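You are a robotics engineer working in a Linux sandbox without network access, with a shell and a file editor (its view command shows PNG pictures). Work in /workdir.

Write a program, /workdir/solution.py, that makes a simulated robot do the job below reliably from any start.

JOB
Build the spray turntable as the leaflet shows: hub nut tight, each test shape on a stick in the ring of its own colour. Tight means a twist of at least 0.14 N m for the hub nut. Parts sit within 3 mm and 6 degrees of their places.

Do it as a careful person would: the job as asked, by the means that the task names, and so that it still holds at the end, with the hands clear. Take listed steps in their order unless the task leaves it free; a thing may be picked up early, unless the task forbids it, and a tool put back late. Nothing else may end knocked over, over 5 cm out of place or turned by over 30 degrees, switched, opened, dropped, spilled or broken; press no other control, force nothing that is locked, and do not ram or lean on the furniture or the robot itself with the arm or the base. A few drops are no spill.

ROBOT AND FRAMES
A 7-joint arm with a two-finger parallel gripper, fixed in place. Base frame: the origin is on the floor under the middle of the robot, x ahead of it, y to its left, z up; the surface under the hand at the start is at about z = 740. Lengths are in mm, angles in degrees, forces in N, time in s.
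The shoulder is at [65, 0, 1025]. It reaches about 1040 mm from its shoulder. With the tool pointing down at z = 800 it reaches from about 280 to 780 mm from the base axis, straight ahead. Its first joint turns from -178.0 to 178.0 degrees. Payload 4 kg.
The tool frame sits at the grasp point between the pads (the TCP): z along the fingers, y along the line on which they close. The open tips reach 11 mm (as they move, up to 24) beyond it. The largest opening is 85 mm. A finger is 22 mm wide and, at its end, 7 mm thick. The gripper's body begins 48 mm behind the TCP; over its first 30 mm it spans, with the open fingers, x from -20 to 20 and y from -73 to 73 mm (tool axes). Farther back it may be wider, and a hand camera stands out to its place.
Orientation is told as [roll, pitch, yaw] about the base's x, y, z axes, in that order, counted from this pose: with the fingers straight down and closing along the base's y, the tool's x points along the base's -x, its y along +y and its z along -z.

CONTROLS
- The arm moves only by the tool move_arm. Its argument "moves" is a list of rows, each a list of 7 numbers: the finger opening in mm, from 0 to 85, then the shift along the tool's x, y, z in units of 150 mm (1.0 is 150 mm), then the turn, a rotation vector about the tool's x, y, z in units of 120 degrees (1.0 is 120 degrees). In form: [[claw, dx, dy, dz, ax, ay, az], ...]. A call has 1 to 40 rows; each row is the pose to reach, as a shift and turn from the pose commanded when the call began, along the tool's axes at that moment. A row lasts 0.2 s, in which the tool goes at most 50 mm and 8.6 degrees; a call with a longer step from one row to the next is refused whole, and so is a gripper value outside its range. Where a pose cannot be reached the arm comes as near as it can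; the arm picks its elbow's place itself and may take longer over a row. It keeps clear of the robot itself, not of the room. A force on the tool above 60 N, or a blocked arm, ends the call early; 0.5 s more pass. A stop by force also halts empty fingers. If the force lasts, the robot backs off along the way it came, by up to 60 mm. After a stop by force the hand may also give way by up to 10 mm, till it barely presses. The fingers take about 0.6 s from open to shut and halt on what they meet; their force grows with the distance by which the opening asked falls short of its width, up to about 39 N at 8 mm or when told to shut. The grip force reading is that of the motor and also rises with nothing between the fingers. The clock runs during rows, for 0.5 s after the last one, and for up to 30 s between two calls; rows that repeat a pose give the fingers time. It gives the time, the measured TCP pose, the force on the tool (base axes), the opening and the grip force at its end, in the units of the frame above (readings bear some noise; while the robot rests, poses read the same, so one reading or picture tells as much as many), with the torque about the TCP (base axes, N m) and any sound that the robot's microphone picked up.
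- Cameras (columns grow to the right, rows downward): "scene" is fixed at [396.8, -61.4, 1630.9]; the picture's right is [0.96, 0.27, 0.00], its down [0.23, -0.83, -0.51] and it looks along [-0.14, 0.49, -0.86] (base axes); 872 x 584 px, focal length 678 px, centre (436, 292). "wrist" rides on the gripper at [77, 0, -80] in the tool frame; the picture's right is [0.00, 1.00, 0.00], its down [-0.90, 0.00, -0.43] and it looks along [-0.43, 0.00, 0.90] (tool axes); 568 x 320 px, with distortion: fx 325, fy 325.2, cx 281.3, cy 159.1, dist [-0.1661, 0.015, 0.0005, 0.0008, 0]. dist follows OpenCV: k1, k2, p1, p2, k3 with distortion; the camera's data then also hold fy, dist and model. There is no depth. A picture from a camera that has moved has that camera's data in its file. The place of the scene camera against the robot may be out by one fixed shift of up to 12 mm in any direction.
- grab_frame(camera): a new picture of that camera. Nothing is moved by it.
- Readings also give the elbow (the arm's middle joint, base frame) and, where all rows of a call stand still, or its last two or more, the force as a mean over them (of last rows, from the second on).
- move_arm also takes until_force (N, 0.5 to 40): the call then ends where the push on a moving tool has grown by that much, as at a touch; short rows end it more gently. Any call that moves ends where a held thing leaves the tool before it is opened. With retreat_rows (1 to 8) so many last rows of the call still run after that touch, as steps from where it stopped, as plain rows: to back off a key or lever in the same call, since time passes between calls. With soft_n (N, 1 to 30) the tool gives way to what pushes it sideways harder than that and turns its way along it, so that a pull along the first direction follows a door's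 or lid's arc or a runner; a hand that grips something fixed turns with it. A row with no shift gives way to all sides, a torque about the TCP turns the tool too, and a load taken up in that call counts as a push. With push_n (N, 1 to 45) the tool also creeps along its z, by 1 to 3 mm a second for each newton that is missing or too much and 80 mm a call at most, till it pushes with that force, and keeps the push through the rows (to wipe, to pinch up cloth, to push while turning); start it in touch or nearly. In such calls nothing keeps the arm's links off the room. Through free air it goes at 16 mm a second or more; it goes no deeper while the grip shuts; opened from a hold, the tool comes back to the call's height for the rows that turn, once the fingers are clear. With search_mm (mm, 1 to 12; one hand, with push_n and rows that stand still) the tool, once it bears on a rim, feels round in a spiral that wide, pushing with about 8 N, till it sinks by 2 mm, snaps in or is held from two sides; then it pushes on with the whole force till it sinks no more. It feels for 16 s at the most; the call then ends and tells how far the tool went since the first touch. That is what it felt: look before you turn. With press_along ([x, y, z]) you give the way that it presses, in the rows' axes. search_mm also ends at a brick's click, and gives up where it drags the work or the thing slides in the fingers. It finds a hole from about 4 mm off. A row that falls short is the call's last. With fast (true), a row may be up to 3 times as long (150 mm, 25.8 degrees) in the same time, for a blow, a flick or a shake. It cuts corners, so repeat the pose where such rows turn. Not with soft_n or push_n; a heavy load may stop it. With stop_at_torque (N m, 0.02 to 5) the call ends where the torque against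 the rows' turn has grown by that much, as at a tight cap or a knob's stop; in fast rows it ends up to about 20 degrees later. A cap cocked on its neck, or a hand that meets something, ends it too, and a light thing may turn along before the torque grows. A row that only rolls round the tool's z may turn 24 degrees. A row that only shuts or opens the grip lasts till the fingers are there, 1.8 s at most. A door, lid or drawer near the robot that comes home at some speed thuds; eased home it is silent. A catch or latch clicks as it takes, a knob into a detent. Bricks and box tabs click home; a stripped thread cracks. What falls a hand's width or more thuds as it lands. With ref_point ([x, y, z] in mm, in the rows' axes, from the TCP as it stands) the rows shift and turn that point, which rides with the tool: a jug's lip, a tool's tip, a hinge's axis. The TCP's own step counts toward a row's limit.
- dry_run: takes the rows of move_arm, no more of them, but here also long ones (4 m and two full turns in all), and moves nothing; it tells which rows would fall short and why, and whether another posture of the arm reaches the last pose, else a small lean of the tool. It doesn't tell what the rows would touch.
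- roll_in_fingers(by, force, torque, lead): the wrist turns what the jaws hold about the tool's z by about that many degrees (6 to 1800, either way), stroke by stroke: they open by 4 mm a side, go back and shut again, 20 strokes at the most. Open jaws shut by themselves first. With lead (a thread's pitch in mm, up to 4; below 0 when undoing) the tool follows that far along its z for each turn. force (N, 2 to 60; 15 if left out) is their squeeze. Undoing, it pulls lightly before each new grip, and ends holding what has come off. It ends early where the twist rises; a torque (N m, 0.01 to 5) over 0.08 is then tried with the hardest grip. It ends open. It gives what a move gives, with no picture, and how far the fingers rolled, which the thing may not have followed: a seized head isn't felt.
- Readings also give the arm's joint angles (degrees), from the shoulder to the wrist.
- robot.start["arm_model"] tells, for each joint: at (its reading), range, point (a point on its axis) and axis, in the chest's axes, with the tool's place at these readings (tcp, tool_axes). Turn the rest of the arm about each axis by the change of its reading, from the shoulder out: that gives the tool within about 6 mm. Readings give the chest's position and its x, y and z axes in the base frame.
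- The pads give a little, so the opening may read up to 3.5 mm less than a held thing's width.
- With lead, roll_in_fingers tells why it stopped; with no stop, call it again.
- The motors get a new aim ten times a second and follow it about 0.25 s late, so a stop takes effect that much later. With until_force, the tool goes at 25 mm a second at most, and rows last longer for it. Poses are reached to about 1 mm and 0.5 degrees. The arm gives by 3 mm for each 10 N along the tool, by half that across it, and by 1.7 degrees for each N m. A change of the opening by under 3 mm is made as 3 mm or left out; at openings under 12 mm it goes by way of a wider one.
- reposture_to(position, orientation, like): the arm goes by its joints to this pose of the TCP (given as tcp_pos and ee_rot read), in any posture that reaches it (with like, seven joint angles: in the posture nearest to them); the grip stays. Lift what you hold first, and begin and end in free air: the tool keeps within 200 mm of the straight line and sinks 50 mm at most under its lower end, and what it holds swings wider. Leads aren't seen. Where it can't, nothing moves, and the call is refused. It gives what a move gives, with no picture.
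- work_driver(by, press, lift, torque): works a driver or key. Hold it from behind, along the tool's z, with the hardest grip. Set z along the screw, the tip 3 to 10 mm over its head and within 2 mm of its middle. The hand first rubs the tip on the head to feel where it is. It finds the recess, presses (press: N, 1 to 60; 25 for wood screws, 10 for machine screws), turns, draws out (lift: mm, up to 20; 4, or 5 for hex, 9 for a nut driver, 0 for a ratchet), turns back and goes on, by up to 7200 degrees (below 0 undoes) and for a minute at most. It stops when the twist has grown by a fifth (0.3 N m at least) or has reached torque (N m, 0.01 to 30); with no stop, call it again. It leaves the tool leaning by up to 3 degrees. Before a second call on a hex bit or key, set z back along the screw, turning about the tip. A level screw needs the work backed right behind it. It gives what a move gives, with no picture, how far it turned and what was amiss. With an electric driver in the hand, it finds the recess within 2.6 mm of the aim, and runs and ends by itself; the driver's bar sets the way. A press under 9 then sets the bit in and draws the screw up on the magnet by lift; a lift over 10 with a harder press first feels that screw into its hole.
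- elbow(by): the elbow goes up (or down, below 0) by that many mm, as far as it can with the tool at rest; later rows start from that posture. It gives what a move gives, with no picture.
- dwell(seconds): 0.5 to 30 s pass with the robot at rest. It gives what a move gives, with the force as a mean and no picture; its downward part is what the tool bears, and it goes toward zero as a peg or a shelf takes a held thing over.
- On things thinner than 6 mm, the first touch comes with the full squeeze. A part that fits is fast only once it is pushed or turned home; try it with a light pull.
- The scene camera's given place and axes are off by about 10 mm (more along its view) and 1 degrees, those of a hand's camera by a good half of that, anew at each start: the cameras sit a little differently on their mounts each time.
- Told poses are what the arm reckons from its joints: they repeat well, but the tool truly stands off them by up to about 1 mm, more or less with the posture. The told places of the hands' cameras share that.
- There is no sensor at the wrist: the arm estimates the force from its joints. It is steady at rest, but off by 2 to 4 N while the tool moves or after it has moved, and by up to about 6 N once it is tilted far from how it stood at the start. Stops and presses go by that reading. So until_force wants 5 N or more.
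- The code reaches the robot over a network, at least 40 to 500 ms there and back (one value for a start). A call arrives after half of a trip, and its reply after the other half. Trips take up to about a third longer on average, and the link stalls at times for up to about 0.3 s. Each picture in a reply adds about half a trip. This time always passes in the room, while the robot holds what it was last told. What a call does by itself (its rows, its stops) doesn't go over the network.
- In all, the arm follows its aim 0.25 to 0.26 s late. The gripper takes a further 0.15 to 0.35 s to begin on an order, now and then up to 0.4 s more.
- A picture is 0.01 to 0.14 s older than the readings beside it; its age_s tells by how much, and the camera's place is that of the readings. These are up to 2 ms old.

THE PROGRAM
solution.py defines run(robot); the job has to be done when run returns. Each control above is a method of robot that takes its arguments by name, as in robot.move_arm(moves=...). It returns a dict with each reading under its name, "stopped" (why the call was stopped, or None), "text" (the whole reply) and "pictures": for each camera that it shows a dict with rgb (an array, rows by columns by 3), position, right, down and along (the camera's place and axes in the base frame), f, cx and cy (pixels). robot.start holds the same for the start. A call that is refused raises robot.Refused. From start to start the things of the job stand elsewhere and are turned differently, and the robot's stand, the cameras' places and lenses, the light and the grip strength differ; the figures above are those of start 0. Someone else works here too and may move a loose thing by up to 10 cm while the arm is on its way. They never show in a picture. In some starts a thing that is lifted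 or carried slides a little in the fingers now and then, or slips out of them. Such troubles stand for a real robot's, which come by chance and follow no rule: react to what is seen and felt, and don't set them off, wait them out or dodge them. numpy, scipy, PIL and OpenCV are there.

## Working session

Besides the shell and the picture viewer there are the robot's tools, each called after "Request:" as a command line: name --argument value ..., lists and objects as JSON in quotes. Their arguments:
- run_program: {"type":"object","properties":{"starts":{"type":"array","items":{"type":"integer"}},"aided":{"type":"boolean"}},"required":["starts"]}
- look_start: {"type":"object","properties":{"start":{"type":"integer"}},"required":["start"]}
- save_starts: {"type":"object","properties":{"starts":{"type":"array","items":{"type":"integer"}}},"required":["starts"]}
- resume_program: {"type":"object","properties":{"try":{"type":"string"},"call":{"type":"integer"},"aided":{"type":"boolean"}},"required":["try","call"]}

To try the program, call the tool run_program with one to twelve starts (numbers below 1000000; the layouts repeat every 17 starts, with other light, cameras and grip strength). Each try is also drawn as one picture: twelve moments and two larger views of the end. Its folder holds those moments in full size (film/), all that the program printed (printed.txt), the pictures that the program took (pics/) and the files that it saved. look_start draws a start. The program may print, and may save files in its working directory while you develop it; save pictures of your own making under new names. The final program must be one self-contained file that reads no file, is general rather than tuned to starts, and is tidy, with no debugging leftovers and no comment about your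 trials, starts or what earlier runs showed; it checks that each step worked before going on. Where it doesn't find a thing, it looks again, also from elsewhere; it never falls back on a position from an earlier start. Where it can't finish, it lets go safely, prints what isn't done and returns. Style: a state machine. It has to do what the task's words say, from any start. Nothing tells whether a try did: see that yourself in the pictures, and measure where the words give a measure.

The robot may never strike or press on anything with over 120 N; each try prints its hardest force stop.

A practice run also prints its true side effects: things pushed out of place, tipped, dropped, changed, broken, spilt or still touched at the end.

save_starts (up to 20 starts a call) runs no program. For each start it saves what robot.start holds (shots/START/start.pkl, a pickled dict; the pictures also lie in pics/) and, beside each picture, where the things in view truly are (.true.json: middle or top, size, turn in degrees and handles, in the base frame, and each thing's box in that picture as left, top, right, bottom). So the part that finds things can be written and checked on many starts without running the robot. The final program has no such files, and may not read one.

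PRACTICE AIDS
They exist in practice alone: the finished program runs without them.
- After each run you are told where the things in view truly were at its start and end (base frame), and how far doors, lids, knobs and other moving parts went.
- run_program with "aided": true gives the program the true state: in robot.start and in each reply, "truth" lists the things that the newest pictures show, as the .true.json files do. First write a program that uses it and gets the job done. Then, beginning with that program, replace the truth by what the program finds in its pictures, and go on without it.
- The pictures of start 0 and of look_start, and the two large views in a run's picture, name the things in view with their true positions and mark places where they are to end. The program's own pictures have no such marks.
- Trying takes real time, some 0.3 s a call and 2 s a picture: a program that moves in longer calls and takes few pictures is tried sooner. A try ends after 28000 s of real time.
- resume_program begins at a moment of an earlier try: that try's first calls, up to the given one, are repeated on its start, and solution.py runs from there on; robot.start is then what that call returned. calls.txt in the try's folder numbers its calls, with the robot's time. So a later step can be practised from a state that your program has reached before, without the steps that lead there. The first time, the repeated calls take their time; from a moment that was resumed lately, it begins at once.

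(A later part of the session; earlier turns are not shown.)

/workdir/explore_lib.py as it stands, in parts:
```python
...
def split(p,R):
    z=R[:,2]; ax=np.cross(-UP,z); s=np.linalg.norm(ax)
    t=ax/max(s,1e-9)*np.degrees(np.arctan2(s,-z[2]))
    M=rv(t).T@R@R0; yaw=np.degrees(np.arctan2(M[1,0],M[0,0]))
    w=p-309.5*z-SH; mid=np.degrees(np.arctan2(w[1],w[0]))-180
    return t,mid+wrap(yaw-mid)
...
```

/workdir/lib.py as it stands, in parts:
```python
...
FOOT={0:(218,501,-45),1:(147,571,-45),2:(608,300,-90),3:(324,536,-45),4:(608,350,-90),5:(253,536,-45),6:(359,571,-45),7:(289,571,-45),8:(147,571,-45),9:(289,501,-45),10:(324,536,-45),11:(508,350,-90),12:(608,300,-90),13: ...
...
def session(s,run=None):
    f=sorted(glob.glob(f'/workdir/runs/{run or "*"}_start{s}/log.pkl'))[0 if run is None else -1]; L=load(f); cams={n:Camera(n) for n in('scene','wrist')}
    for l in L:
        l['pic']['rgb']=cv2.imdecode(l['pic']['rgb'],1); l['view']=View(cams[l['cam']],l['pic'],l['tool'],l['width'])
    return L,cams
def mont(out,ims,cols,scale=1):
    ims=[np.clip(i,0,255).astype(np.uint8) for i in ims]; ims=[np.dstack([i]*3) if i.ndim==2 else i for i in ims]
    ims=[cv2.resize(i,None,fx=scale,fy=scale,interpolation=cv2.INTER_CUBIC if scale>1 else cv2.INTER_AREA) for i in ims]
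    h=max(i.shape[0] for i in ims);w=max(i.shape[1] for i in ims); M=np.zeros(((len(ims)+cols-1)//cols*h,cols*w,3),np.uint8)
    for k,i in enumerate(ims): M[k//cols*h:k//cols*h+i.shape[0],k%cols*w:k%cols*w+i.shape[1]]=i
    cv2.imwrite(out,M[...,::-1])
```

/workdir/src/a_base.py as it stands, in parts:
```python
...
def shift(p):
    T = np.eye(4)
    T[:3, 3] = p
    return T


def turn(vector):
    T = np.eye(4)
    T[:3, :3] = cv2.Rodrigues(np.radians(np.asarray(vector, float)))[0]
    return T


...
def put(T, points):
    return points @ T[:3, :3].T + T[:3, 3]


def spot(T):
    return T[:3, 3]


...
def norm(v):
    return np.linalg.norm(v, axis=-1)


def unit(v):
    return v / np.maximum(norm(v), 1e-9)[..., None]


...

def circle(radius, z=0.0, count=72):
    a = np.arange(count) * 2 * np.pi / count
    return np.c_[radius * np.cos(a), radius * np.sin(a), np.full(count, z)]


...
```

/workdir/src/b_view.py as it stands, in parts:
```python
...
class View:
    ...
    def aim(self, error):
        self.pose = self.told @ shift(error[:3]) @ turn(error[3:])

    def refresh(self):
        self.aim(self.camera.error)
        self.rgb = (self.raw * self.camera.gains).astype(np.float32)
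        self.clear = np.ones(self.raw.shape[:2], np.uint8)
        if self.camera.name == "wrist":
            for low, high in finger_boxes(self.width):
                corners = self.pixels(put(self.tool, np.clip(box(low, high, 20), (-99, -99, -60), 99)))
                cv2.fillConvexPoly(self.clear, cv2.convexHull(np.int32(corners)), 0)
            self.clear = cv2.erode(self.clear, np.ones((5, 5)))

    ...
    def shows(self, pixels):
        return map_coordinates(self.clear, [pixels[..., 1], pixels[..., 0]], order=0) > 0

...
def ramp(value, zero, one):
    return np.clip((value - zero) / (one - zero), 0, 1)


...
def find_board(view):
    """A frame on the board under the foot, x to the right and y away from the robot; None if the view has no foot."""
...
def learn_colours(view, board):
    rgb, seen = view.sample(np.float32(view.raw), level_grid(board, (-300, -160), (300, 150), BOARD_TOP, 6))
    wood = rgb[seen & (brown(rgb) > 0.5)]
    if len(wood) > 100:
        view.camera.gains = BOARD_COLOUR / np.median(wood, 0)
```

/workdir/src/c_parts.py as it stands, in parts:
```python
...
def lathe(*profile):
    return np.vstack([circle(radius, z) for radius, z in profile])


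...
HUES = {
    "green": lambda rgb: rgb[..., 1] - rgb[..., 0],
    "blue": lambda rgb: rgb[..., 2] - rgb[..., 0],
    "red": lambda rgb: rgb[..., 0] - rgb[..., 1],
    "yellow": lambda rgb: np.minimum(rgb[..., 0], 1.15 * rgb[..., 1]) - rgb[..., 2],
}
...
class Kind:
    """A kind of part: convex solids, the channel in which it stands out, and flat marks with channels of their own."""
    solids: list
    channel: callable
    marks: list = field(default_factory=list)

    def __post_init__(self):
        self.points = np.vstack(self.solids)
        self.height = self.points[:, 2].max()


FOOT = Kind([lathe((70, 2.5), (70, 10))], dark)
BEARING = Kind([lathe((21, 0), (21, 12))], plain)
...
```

View /workdir/v/m.png

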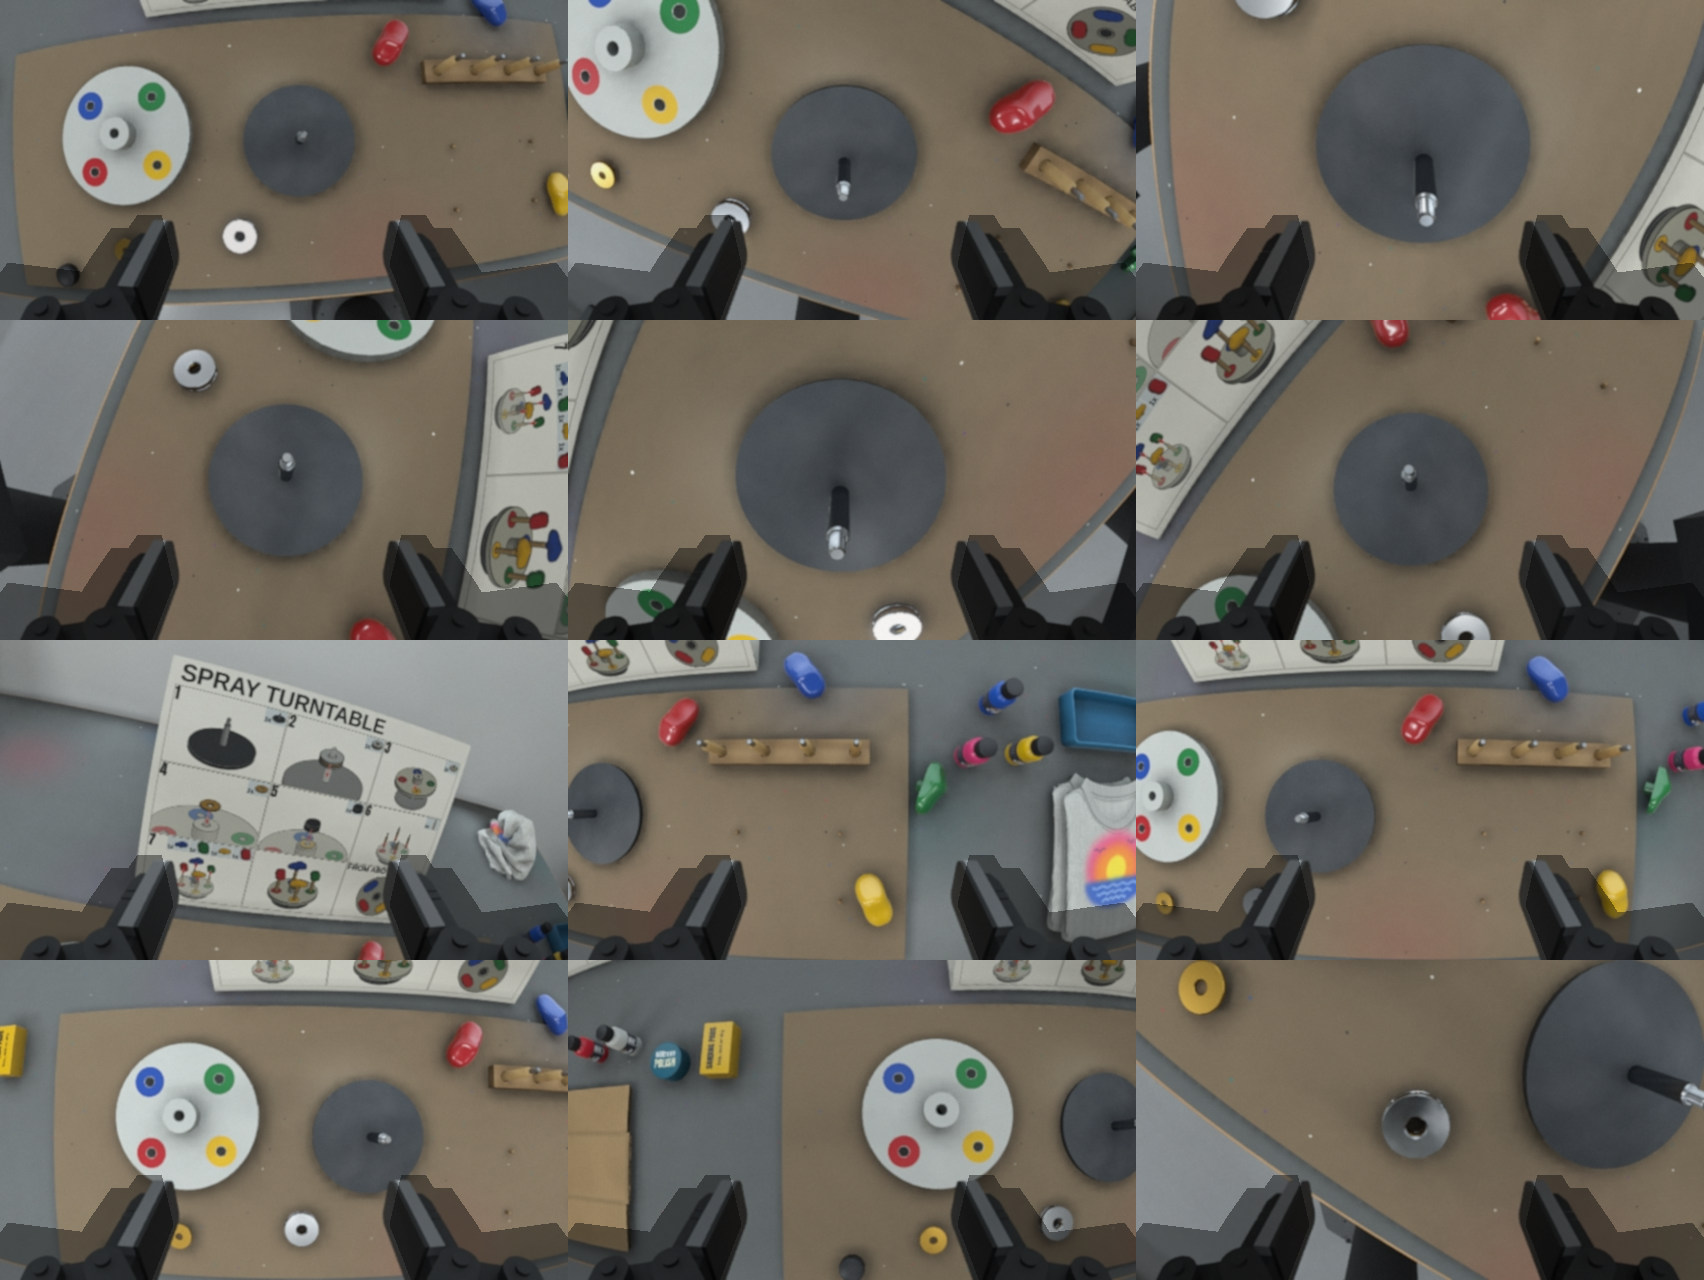

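```bash
cd /workdir; cat > src/d_fit.py <<'E'


# ---------------------------------------------------------------- fitting outlines

def hull_samples(view, T, solid, spacing):
    """Points along the outline of a convex solid, their pixels and outward normals, and the outline itself."""
    pixels = view.pixels(put(T, solid))
    order = cv2.convexHull(np.float32(pixels), returnPoints=False)[:, 0]
    hull = pixels[order]
    order = np.r_[order, order[0]]
    along = np.r_[0, np.cumsum(norm(np.diff(pixels[order], axis=0)))]
    count = int(np.clip(along[-1] / spacing, 12, 240))
    at = (np.arange(count) + 0.5) * along[-1] / count
    points = np.c_[tuple(np.interp(at, along, solid[order, k]) for k in range(3))]
    pixels = view.pixels(put(T, points))
    tangents = unit(np.roll(pixels, -1, 0) - np.roll(pixels, 1, 0))
    normals = tangents[:, ::-1] * (1, -1)
    return points, pixels, normals * np.sign(((pixels - hull.mean(0)) * normals).sum()), hull


def within(hull, pixels, depth):
    sides = unit(np.roll(hull, -1, 0) - hull)[:, ::-1] * (1, -1)
    sides *= np.sign(((hull - hull.mean(0)) * sides).sum())
    return (pixels @ sides.T - (hull * sides).sum(1)).max(1) < -depth


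def outline(view, T, kind, spacing):
    """For each channel, the points, pixels and normals of the part's outlines that are in sight."""
    solids = [hull_samples(view, T, solid, spacing) for solid in kind.solids]
    marks = [hull_samples(view, T, mark, spacing) for mark, _ in kind.marks]
    groups = [(kind.channel, own, [s for s in solids if s is not own]) for own in solids if kind.channel]
    if (spot(view.pose) - spot(T)) @ T[:3, 2] > 0:
        groups += [(channel, own, solids[1:]) for own, (_, channel) in zip(marks, kind.marks)]
    for channel, (points, pixels, normals, _), covers in groups:
        keep = view.shows(pixels) & view.shows(pixels + 3 * normals) & view.shows(pixels - 3 * normals)
        for cover in covers:
            keep &= ~within(cover[3], pixels, 0.15)
        if keep.any():
            yield channel, points[keep], pixels[keep], normals[keep]


def find_edges(view, channel, pixels, normals, reach):
    """How far out along each normal the channel falls most steeply, and by how much per pixel."""
    steps = np.arange(-reach - 2, reach + 2.01, 0.25)
    grid = np.float32(pixels[:, None] + normals[:, None] * steps[:, None])
    profile = channel(cv2.remap(view.smooth, grid, None, cv2.INTER_LINEAR, borderMode=cv2.BORDER_REPLICATE))
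    fall = -4 * gaussian_filter1d(profile, 2.4, axis=1, order=1, mode="nearest")
    fall = norm(fall) / 1.7 if fall.ndim == 3 else fall
    peaks = (fall > np.roll(fall, 1, 1)) & (fall >= np.roll(fall, -1, 1)) & (np.abs(steps) <= reach)
    best = np.clip((peaks * fall * np.exp(-(steps / reach) ** 2)).argmax(1), 1, len(steps) - 2)
    rows = np.arange(len(best))
    before, top, after = fall[rows, best - 1], fall[rows, best], fall[rows, best + 1]
    offset = steps[best] + 0.125 * np.clip((before - after) / np.minimum(before - 2 * top + after, -1e-6), -1, 1)
    return offset, top * peaks[rows, best]


class Match:
    """The edges that one view shows near a part's outline."""

    def __init__(self, view, T, kind, reach, spacing=3.0):
        rows = [np.zeros((0, 8))]
        for channel, points, pixels, normals in outline(view, T, kind, spacing):
            offset, strength = find_edges(view, channel, pixels, normals, reach)
            rows.append(np.c_[points, pixels + offset[:, None] * normals, normals, ramp(strength, 1.5, 6)])
        self.view = view
        self.points, self.edges, self.normals, weights = np.split(np.vstack(rows), (3, 5, 7), axis=1)
        self.weights = weights[:, 0]

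    def gaps(self, T):
        return ((self.edges - self.view.pixels(put(T, self.points))) * self.normals).sum(1)


def agreement(kind, views, T):
    """The share of the outline that lies on edges of the pictures."""
    matches = [Match(view, T, kind, 3.0) for view in views]
    hits = np.concatenate([m.weights * np.exp(-(m.gaps(T) / 1.5) ** 2) for m in matches])
    return hits.sum() / max(len(hits), 20)


def nudged(T, change, centre):
    return shift(centre + change[:3]) @ turn(change[3:]) @ shift(-centre) @ T


def fit(kind, views, T, freedom, reaches=(8, 5, 3, 2, 2), axes=np.eye(3)):
    """Moves a part onto its outlines. The freedom is how far it may be off in shifts along and turns about the axes."""
    basis = (np.kron(np.eye(2), axes) * freedom)[:, np.array(freedom) > 0]
    start, centre, x = T, put(T, kind.points.mean(0)), np.zeros(basis.shape[1])
    for reach in reaches:
        matches = [Match(view, T, kind, reach, max(3.0, 0.7 * reach)) for view in views]
        strength = np.concatenate([m.weights for m in matches])

        def gaps(x):
            T = nudged(start, basis @ x, centre)
            return np.concatenate([m.gaps(T) for m in matches])

        slopes = np.array([gaps(x + 1e-3 * step) - gaps(x - 1e-3 * step) for step in np.eye(len(x))]).T / 2e-3
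        for scale in (reach, reach / 2, reach / 4):
            error = gaps(x)
            weighted = slopes.T * strength / (1 + (error / scale) ** 2) / (reach / 2) ** 2
            x = x - np.linalg.solve(weighted @ slopes + np.eye(len(x)), weighted @ error + x)
        T = nudged(start, basis @ x, centre)
    return T


def calibrate(views, foot):
    """Finds the wrist camera's error on its mount together with the foot's place."""
    doubt = np.array([6, 6, 6, 0.7, 0.7, 0.7, 30, 30, 0.3, 0.3])
    seen = [fit(FOOT, [view], foot, (30, 30, 15, 0, 0, 0), (25, 18, 12, 8, 4, 2)) for view in views]
    matches = [Match(view, T, FOOT, 2.0) for view, T in zip(views, seen)]

    def misfit(x):
        for view in views:
            view.aim(x[:6])
        return np.concatenate([m.weights * (m.gaps(shift(x[6:9]) @ foot) - x[9]) for m in matches])

    x = np.zeros(10)
    for scale in (5.0, 0.5, 0.5):
        x = least_squares(lambda x: np.r_[misfit(x) / 3, 0.3 * x / doubt], x, loss="soft_l1", f_scale=scale).x
        misfit(x)
        matches = [Match(view, shift(x[6:9]) @ foot, FOOT, 2.5) for view in views]
    views[0].camera.error = x[:6]
    return shift(x[6:9]) @ foot
E
python - <<'E'
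s=open('/workdir/src/b_view.py').read()
s=s.replace("""astype(np.float32)
        self.clear =""","""astype(np.float32)
        self.smooth = cv2.GaussianBlur(self.rgb, (0, 0), 0.7)
        self.clear =""")
open('/workdir/src/b_view.py','w').write(s)
E
cat >> lib.py <<'E'
def prep(s,run='016'):
    L,c=session(s,run); hi=[l['view'] for l in L if l['tag']=='high'][0]; board=find_board(hi); learn_colours(hi,board)
    for l in L: l['view'].refresh()
    cal=[l['view'] for l in L if l['tag'] in('cal','high')]; foot=calibrate(cal,shift(spot(board)))
    for l in L: l['view'].refresh()
    return L,c,board,foot,cal
def draw(view,T,kind,zoom=3,half=50,reach=2.5):
    c=view.pixels(put(T,kind.points.mean(0))); o=np.round(c-half); M=np.float32([[zoom,0,-o[0]*zoom],[0,zoom,-o[1]*zoom]])
    im=cv2.warpAffine(np.clip(view.rgb,0,255),M,(int(2*half*zoom),)*2,flags=cv2.INTER_CUBIC).clip(0,255).astype(np.uint8).copy()
    if reach:
      for ch,pts,px,n in outline(view,T,kind,3):
        for p in px: cv2.circle(im,tuple(np.int32(np.round((p-o)*zoom))),1,(255,0,255),-1)
    return im
E
cat > t2.py <<'E'
from lib import *
for s in (1,6,9,14,2,8,11,4):
    t=time.time(); L,c,board,foot,cal=prep(s)
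    print(s,spot(foot)-(*FOOT_AT[s][:2],746),c['wrist'].error,[round(agreement(FOOT,[v],foot),2) for v in cal],np.array([np.median(Match(v,foot,FOOT,2).gaps(foot)) for v in cal]),np.array([1.48*np.median(abs(Match(v,foot,FOOT,2).gaps(foot))) for v in cal]),round(time.time()-t,1))
E
sed -i 's/^FOOT={0/FOOT_AT={0/' lib.py; python t2.py
```

```text
1 [-0.47  0.67 -0.74] [-2.18  3.11  1.49 -0.24  0.52 -0.54] [np.float64(0.4), np.float64(0.83), np.float64(0.32), np.float64(0.5), np.float64(0.59), np.float64(0.29)] [ 0.09  0.12 -0.77 -0.05 -0.08 -0.04] [0.49 0.25 1.54 0.25 0.39 0.7 ] 0.8
6 [ 0.12 -0.1  -0.81] [-2.3   6.58  4.12  0.6   0.45  0.3 ] [np.float64(0.45), np.float64(0.61), np.float64(0.36), np.float64(0.37), np.float64(0.42), np.float64(0.45)] [-0.21 -0.75 -0.25 -0.65 -0.52 -0.76] [0.98 1.12 1.33 1.33 1.38 1.2 ] 0.9
9 [-0.53 -0.81 -0.72] [ 1.41  4.93 -0.1   0.02  0.31  0.2 ] [np.float64(0.4), np.float64(0.91), np.float64(0.52), np.float64(0.45), np.float64(0.41), np.float64(0.45)] [-0.29 -0.   -0.09 -0.2  -0.28 -0.06] [0.59 0.25 0.33 0.41 0.75 0.38] 0.8
14 [ 0.2  -0.26 -2.03] [-2.11  1.86 -7.95  0.93  0.61  0.65] [np.float64(0.39), np.float64(0.59), np.float64(0.44), np.float64(0.32), np.float64(0.35), np.float64(0.36)] [-0.18 -0.67 -0.19 -1.03 -0.27 -0.8 ] [0.82 1.05 1.37 1.92 1.5  1.24] 0.8
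2 [ 0.25 -0.56 -1.13] [-1.66 -4.14 11.4   0.29  0.36 -1.17] [np.float64(0.4), np.float64(0.67), np.float64(0.34), np.float64(0.32), np.float64(0.42), np.float64(0.37)] [-0.15 -0.5  -0.73 -0.66 -0.07 -0.5 ] [0.66 0.79 1.62 1.17 1.11 0.81] 0.8
8 [-0.54  0.75 -0.89] [-2.61  1.93 -2.23  0.24 -0.47 -0.13] [np.float64(0.53), np.float64(0.77), np.float64(0.49), np.float64(0.41), np.float64(0.62), np.float64(0.53)] [-0.04 -0.11 -0.3  -0.38 -0.07 -0.16] [0.51 0.38 1.03 0.83 0.45 0.68] 0.8
11 [-0.47 -0.07 -0.65] [-8.82  2.46 -2.3   0.3  -0.28 -1.73] [np.float64(0.44), np.float64(0.61), np.float64(0.45), np.float64(0.39), np.float64(0.58), np.float64(0.45)] [-0.01  0.09 -0.23 -0.36 -0.01  0.08] [0.58 0.35 0.68 2.4  0.44 0.52] 0.8
4 [ 0.14 -0.34 -0.06] [ 0.12  0.77 -8.45  0.03  0.15 -1.59] [np.float64(0.45), np.float64(0.42), np.float64(0.45), np.float64(0.62), np.float64(0.49)] [ 0.35  0.12 -0.12  0.1   0.13] [0.9  0.97 0.71 0.56 0.68] 0.7
```

```bash
cd /workdir; python - <<'E'
from lib import *
ims=[]
for s in (6,14):
    L,c,board,foot,cal=prep(s)
    ims+=[draw(v,foot,FOOT,2.2,125)*1.5 for v in cal[1:4]]
    v=cal[2]
    for ch,pts,px,n in outline(v,foot,FOOT,3):
        for k in range(0,len(px),40):
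            g=np.float32(px[k]+n[k]*np.arange(-6,7)[:,None])[None]; r=cv2.remap(v.rgb,g,None,cv2.INTER_LINEAR)[0]
            print(s,np.round(n[k],1),pts[k,2],np.int32(r.mean(1)),np.int32(r[:,0]-r[:,2]))
mont('v/m.png',ims,3)
E
```

```text
6 [1. 0.] 10.0 [ 97  98  96  95  98 107 112 111 110 111 113 116 117] [-4 -4 -3  0  7 17 26 31 34 34 34 34 34]
6 [0.4 0.9] 10.0 [103 102 102 102 101 101 102 106 109 109 109 110 108] [-5 -5 -5 -5 -4 -1  7 20 30 34 36 35 36]
6 [-0.5  0.9] 10.0 [ 74  74  75  73  71  75  93  99  98  97  98 100 104] [-2 -2 -3 -2  2 10 22 30 33 34 36 36 36]
6 [-1.  -0.1] 10.0 [ 78  78  78  79  82  83  83  87  91  95  98 101 103] [-2  2  9 16 22 26 29 30 31 33 35 34 36]
6 [-0.4 -0.9] 10.0 [ 85  85  84  86  88  91  94  96 100 103 106 110 112] [ 8 16 24 28 31 33 33 34 34 36 38 37 37]
6 [ 0.5 -0.8] 10.0 [101  97  92  92  92  94  97 102 105 106 109 112 116] [-1  4 15 23 28 31 30 30 33 34 34 34 36]
14 [ 1. -0.] 10.0 [105 105 104 108 117 123 126 128 130 133 136 139 143] [-8 -6 -3  4 15 25 30 33 35 35 37 39 39]
14 [0.4 0.9] 10.0 [112 111 112 111 111 113 116 120 123 124 126 127 129] [-10  -8  -8  -8  -6   0  10  22  32  38  40  40  41]
14 [-0.6  0.8] 10.0 [ 91  91  92  92  94 101 113 121 123 124 126 128 131] [-6 -5 -5 -3  1 10 20 31 36 38 40 42 43]
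14 [-1.  -0.3] 10.0 [ 97  97  96  95  96  98 100 103 105 108 112 115 118] [-4 -3  0  7 18 27 33 35 36 38 37 38 40]
14 [-0.2 -1. ] 2.5 [ 98  91  94  99 101 106 112 117 121 124 127 129 131] [ 5 14 23 29 32 34 37 39 40 41 42 44 45]
14 [ 0.8 -0.6] 10.0 [112 114 113 113 112 114 117 122 126 130 132 134 136] [-3  2 11 20 26 31 32 35 37 36 37 37 38]
```

View /workdir/v/m.png

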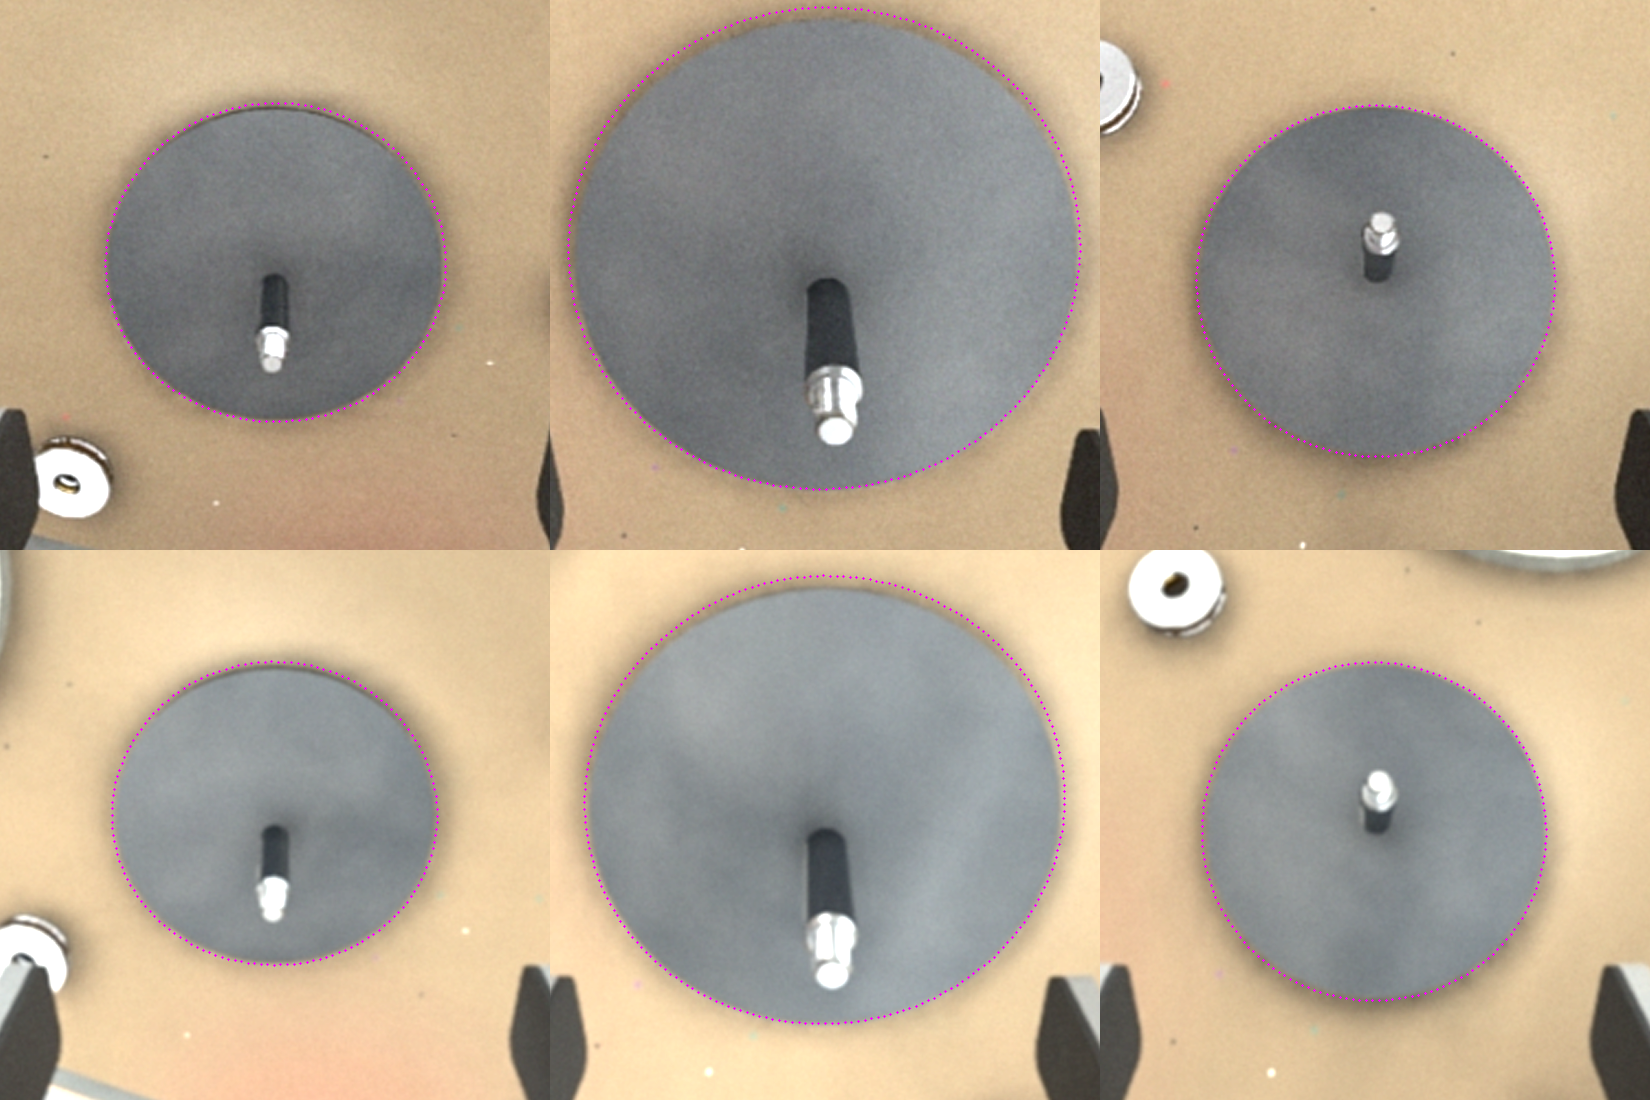

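```bash
cd /workdir; python - <<'E'
s=open('src/c_parts.py').read()
s=s.replace('''FOOT = Kind([lathe((70, 2.5), (70, 10))], dark)''','''FOOT = Kind([lathe((70, 0), (70, 10))], HUES["blue"], sharp_from=9.9)''')
s=s.replace('''    marks: list = field(default_factory=list)
''','''    marks: list = field(default_factory=list)
    sharp_from: float = -np.inf
''')
s=s.replace('''and flat marks with channels of their own."""''','''and flat marks with channels of their own.
    Below the height sharp_from its outline is lost in reflections and shade."""''')
s=s.replace("def circle(radius, z=0.0, count=72)","def circle(radius, z=0.0, count=72)")
open('src/c_parts.py','w').write(s)
s=open('src/d_fit.py').read()
s=s.replace("""        for cover in covers:
""","""        keep &= points[:, 2] >= kind.sharp_from
        for cover in covers:
""")
open('src/d_fit.py','w').write(s)
E
sed -i 's/\[round(agreement(FOOT,\[v\],foot),2) for v in cal\]/np.array([agreement(FOOT,[v],foot) for v in cal])/' t2.py; python t2.py
```

```text
1 [-0.14  0.71  0.24] [-2.61  2.56  0.32 -0.35  0.63 -0.65] [1.   0.99 0.99 0.99 0.99 0.99] [-0.03 -0.06  0.05 -0.01 -0.09 -0.13] [0.09 0.14 0.17 0.12 0.15 0.2 ] 0.8
6 [ 0.28  0.22 -0.05] [-1.92  3.81 -0.37  0.08  0.37 -0.32] [0.95 0.82 0.97 0.97 0.97 0.98] [0.01 0.03 0.07 0.18 0.   0.13] [0.4  0.87 0.32 0.3  0.24 0.25] 0.8
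9 [-0.44 -0.83 -0.35] [ 1.4   5.05 -0.79  0.04  0.31  0.33] [0.99 0.97 0.99 0.99 0.99 0.99] [-0.09 -0.22 -0.09 -0.05 -0.08 -0.05] [0.19 0.32 0.15 0.1  0.15 0.1 ] 0.7
14 [ 0.21  0.15 -0.71] [ -0.74  -1.51 -13.01   0.33   0.36  -0.07] [0.99 0.99 0.98 0.98 0.98 0.98] [ 0.03 -0.07 -0.1  -0.02  0.03 -0.02] [0.13 0.15 0.23 0.27 0.24 0.22] 0.7
2 [ 0.3  -0.4  -0.22] [-2.06 -5.91  7.74 -0.05  0.42 -0.45] [0.98 0.99 0.98 0.98 0.98 0.97] [ 0.09 -0.03  0.02 -0.02  0.09  0.19] [0.26 0.16 0.16 0.23 0.23 0.29] 0.7
8 [-0.35  0.86 -0.21] [-2.95  1.3  -3.77  0.12 -0.37  0.18] [0.96 0.96 0.96 0.98 0.98 0.98] [-0.24 -0.26 -0.23 -0.02 -0.01 -0.09] [0.36 0.39 0.36 0.2  0.19 0.22] 0.7
11 [-0.13 -0.12 -0.17] [-9.32  2.3  -3.22  0.28 -0.19 -1.17] [0.98 0.99 0.99 0.99 0.99 0.99] [ 0.06 -0.04 -0.04  0.    0.09  0.03] [0.23 0.14 0.14 0.2  0.21 0.14] 0.7
4 [ 0.16 -0.32  0.22] [-0.38 -0.48 -8.82 -0.24  0.24 -1.18] [0.95 0.96 0.96 0.97 0.98] [-0.03 -0.04 -0.14 -0.07  0.01] [0.34 0.26 0.31 0.29 0.24] 0.7
```

```bash
cd /workdir; ls; ls src dev runs 2>/dev/null; wc -l src/*; cat src/a_base.py
```

```text
arm2.py
collect.py
explore_lib.py
fitshape.py
lib.py
lst.py
mont.py
pics
pr.sh
runs
shots
solution.py
src
start0
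t1.py
t2.py
v
vis.py
runs:
002_start1
003_start11
004_start11
005_start11
006_start11
007_start9
008_start9
009_start9
010_start9
011_start9
012_start9
013_start9
015_start1
015_start6
016_start1
016_start11
016_start14
016_start2
016_start4
016_start6
016_start8
016_start9
017_start8

src:
a_base.py
b_view.py
c_parts.py
d_fit.py
e_world.py
  233 src/a_base.py
  127 src/b_view.py
   63 src/c_parts.py
  123 src/d_fit.py
   58 src/e_world.py
  604 total
"""Builds the spray turntable.

The scene camera finds the board, the wrist camera is calibrated on the foot, and every part is then
measured by fitting its outline to close views. Lengths are in mm, angles in degrees, poses 4 x 4.
"""
from dataclasses import dataclass, field
from itertools import product

import cv2
import numpy as np
from scipy.interpolate import PchipInterpolator
from scipy.ndimage import gaussian_filter1d, map_coordinates
from scipy.optimize import least_squares
from scipy.spatial.transform import Rotation

X, Y, Z = np.eye(3)
DOWN = np.diag([-1.0, 1.0, -1.0, 1.0])
TABLE = 740.0


class Trouble(Exception):
    """A step did not work."""


# ---------------------------------------------------------------- geometry

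def shift(p):
    T = np.eye(4)
    T[:3, 3] = p
    return T


def turn(vector):
    T = np.eye(4)
    T[:3, :3] = cv2.Rodrigues(np.radians(np.asarray(vector, float)))[0]
    return T


def turn_of(T):
    return Rotation.from_matrix(T[:3, :3]).as_rotvec(degrees=True)


def inv(T):
    return np.linalg.inv(T)


def put(T, points):
    return points @ T[:3, :3].T + T[:3, 3]


def spot(T):
    return T[:3, 3]


def moved_to(T, p):
    return shift(p - spot(T)) @ T


def norm(v):
    return np.linalg.norm(v, axis=-1)


def unit(v):
    return v / np.maximum(norm(v), 1e-9)[..., None]


def wrap(angle):
    return (angle + 180) % 360 - 180


def bearing_of(v):
    return np.degrees(np.arctan2(v[1], v[0]))


def angle_between(a, b):
    return np.degrees(np.arccos(np.clip(unit(a) @ unit(b), -1, 1)))


def swing(a, b):
    """The least turn that takes direction a to direction b."""
    return turn(unit(np.cross(a, b)) * angle_between(a, b))


def tilt_of(T):
    return angle_between(T[:3, 2], Z)


def circle(radius, z=0.0, count=72):
    a = np.arange(count) * 2 * np.pi / count
    return np.c_[radius * np.cos(a), radius * np.sin(a), np.full(count, z)]


def box(low, high, pitch):
    """Points on the faces of a box."""
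    axes = [np.linspace(a, b, int(np.ceil((b - a) / pitch)) + 1) for a, b in zip(low, high)]
    points = np.stack(np.meshgrid(*axes), -1).reshape(-1, 3)
    return points[(np.isclose(points, low) | np.isclose(points, high)).any(1)]


# ---------------------------------------------------------------- the arm

SHOULDER = np.array([60.0, 0.0, 1024.8])
UPPER_ARM, FOREARM, WRIST_TO_TCP = 420.75, 314.3, 309.5


def wrist_of(tool):
    return spot(tool) - WRIST_TO_TCP * tool[:3, 2]


def reachable(tool):
    """Whether the arm takes this pose with its elbow up and every joint off its ends."""
    w = wrist_of(tool) - SHOULDER
    bend = (w @ w - UPPER_ARM ** 2 - FOREARM ** 2) / (2 * UPPER_ARM * FOREARM)
    if not -0.7 < bend < 0.98:
        return False
    bend = np.arccos(bend)
    pitch = np.arctan2(norm(w[:2]), w[2]) + bend - np.arctan2(FOREARM * np.sin(bend), UPPER_ARM + FOREARM * np.cos(bend))
    M = (turn(bearing_of(w) * Z) @ turn(np.degrees(pitch) * Y)).T @ tool
    twist, fold, roll = bearing_of(M[:2, 2]), angle_between(M[:3, 2], Z), bearing_of([M[2, 0], -M[2, 1]])
    return abs(twist) < 100 and 14 < fold < 112 and abs(roll) < 160


def lean_and_yaw(tool):
    """The tool's attitude as a lean from straight down and a yaw within half a turn of the wrist's middle."""
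    lean = swing(-Z, tool[:3, 2])
    middle = bearing_of(wrist_of(tool) - SHOULDER) - 180
    return turn_of(lean), middle + wrap(bearing_of((lean.T @ tool @ DOWN)[:2, 0]) - middle)


def between(start, end, step=35.0, straight=True):
    """Poses from start to end; the TCP goes straight, or else the wrist does, which keeps it within reach."""
    (lean0, yaw0), (lean1, yaw1) = lean_and_yaw(start), lean_and_yaw(end)
    lever = 0.0 if straight else WRIST_TO_TCP
    p0, p1 = (spot(T) - lever * T[:3, 2] for T in (start, end))
    length = norm(p1 - p0) + lever * np.radians(norm(lean1 - lean0))
    count = int(np.ceil(max(1, length / step, (norm(lean1 - lean0) + abs(yaw1 - yaw0)) / 7)))
    poses = []
    for k in np.arange(1, count + 1) / count:
        T = turn(lean0 + k * (lean1 - lean0)) @ turn((yaw0 + k * (yaw1 - yaw0)) * Z) @ DOWN
        poses.append(shift(p0 + k * (p1 - p0) + lever * T[:3, 2]) @ T)
    return poses


def tip_reach(opening):
    """How far the fingertips stand out beyond the TCP."""
    return np.sqrt(57.15 ** 2 - (opening / 2 - 5.3) ** 2) - 32.4


def finger_boxes(opening):
    tip, inner = tip_reach(opening), opening / 2
    parts = [(11, inner, inner + 7.5, tip - 8, tip), (11, inner, inner + 14, tip - 38, tip - 8),
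             (20, inner, inner + 31, tip - 62, tip - 38), (20, 0, max(inner + 31, 65), -95, tip - 62)]
    return [((-x, min(s * a, s * b), low), (x, max(s * a, s * b), high)) for x, a, b, low, high in parts for s in (-1, 1)]


HAND_BODY = np.vstack([box((62, -17, -118), (100, 17, -75), 8), box((35, -50, -175), (80, 50, -135), 12),
                       box((-58, -18, -125), (-38, 18, -75), 8), box((-24, -40, -90), (24, 40, -48), 8)]
                      + [circle(42 if z > -140 else 50, z, 28) for z in range(-90, -370, -20)])


def hand_points(opening):
    return np.vstack([HAND_BODY] + [box(low, high, 4 if high[2] > -10 else 8) for low, high in finger_boxes(opening)])


class Arm:
    """Moves the tool along lists of poses. Rows count from the commanded pose, which a Kalman filter keeps track of."""

    def __init__(self, robot):
        self.robot = robot
        self.opening = 85.0
        self.take(robot.start)
        self.restart()

    def take(self, reply):
        self.reply = reply
        self.width = reply["width"]
        self.tool = shift(reply["tcp_pos"])
        self.tool[:3, :3] = Rotation.from_euler("xyz", reply["ee_rot"], degrees=True).as_matrix()
        self.tool = self.tool @ DOWN

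    def restart(self):
        self.aim = self.tool.copy()
        self.doubt = np.diag([1.0] * 3 + [0.3] * 3) ** 2

    def correct(self, travel):
        spread = np.eye(6)
        spread[:3, 3:] = np.radians(np.cross(np.eye(3), travel)).T
        self.doubt = spread @ self.doubt @ spread.T + np.diag([0.05] * 3 + [0.01] * 3) ** 2
        gain = self.doubt @ np.linalg.inv(self.doubt + np.diag([0.5] * 3 + [0.2] * 3) ** 2)
        change = gain @ np.r_[spot(self.tool) - spot(self.aim), turn_of(self.tool @ self.aim.T)]
        self.doubt -= gain @ self.doubt
        self.aim = moved_to(turn(change[3:]) @ self.aim, spot(self.aim) + change[:3])

    def follow(self, poses, free=True, **options):
        """Returns whether the last pose was reached. With free, nothing is expected to push the tool off its aim."""
        poses = list(poses) + [poses[-1]]
        while poses:
            steps = [inv(self.aim) @ T for T in poses[:40]]
            steps = steps[:next((k for k, T in enumerate(steps) if norm(turn_of(T)) > 150), 40)]
            rows = [[float(v) for v in (self.opening, *spot(T) / 150, *turn_of(T) / 120)] for T in steps]
            self.take(self.robot.move_arm(moves=rows, **options))
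            end, poses = poses[len(steps) - 1], poses[len(steps):]
            travel = spot(end) - spot(self.aim)
            if self.reply["stopped"] and "until_force" in options and norm(turn_of(steps[-1])) < 3:
                along = unit(travel)
                self.aim = shift(along * (along @ (spot(self.tool) - spot(self.aim)))) @ self.aim
                self.doubt[:3, :3] += np.outer(along, along)
                return False
            if self.reply["stopped"] or "out of reach" in self.reply["text"]:
                self.restart()
                return False
            self.aim = end
            if free and norm(travel) > 8:
                self.correct(travel)
        return True

    def line(self, end, step=35.0, **options):
        return self.follow(between(self.aim, end, step), **options)

    def feel(self, end, step=5.0, force=9.0):
        """A straight move that ends at a touch, which counts only when felt twice at one place. Returns the way left."""
        left = np.inf
        while not self.line(end, step, free=False, until_force=force):
            before, left = left, norm(spot(end) - spot(self.aim))
            if before - left < 0.8:
                return left
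            step = min(step, 1.5)
        return 0.0

    def grip(self, opening):
        self.opening = float(opening)
        self.follow([self.aim] * 4, free=False)
        return self.width
```

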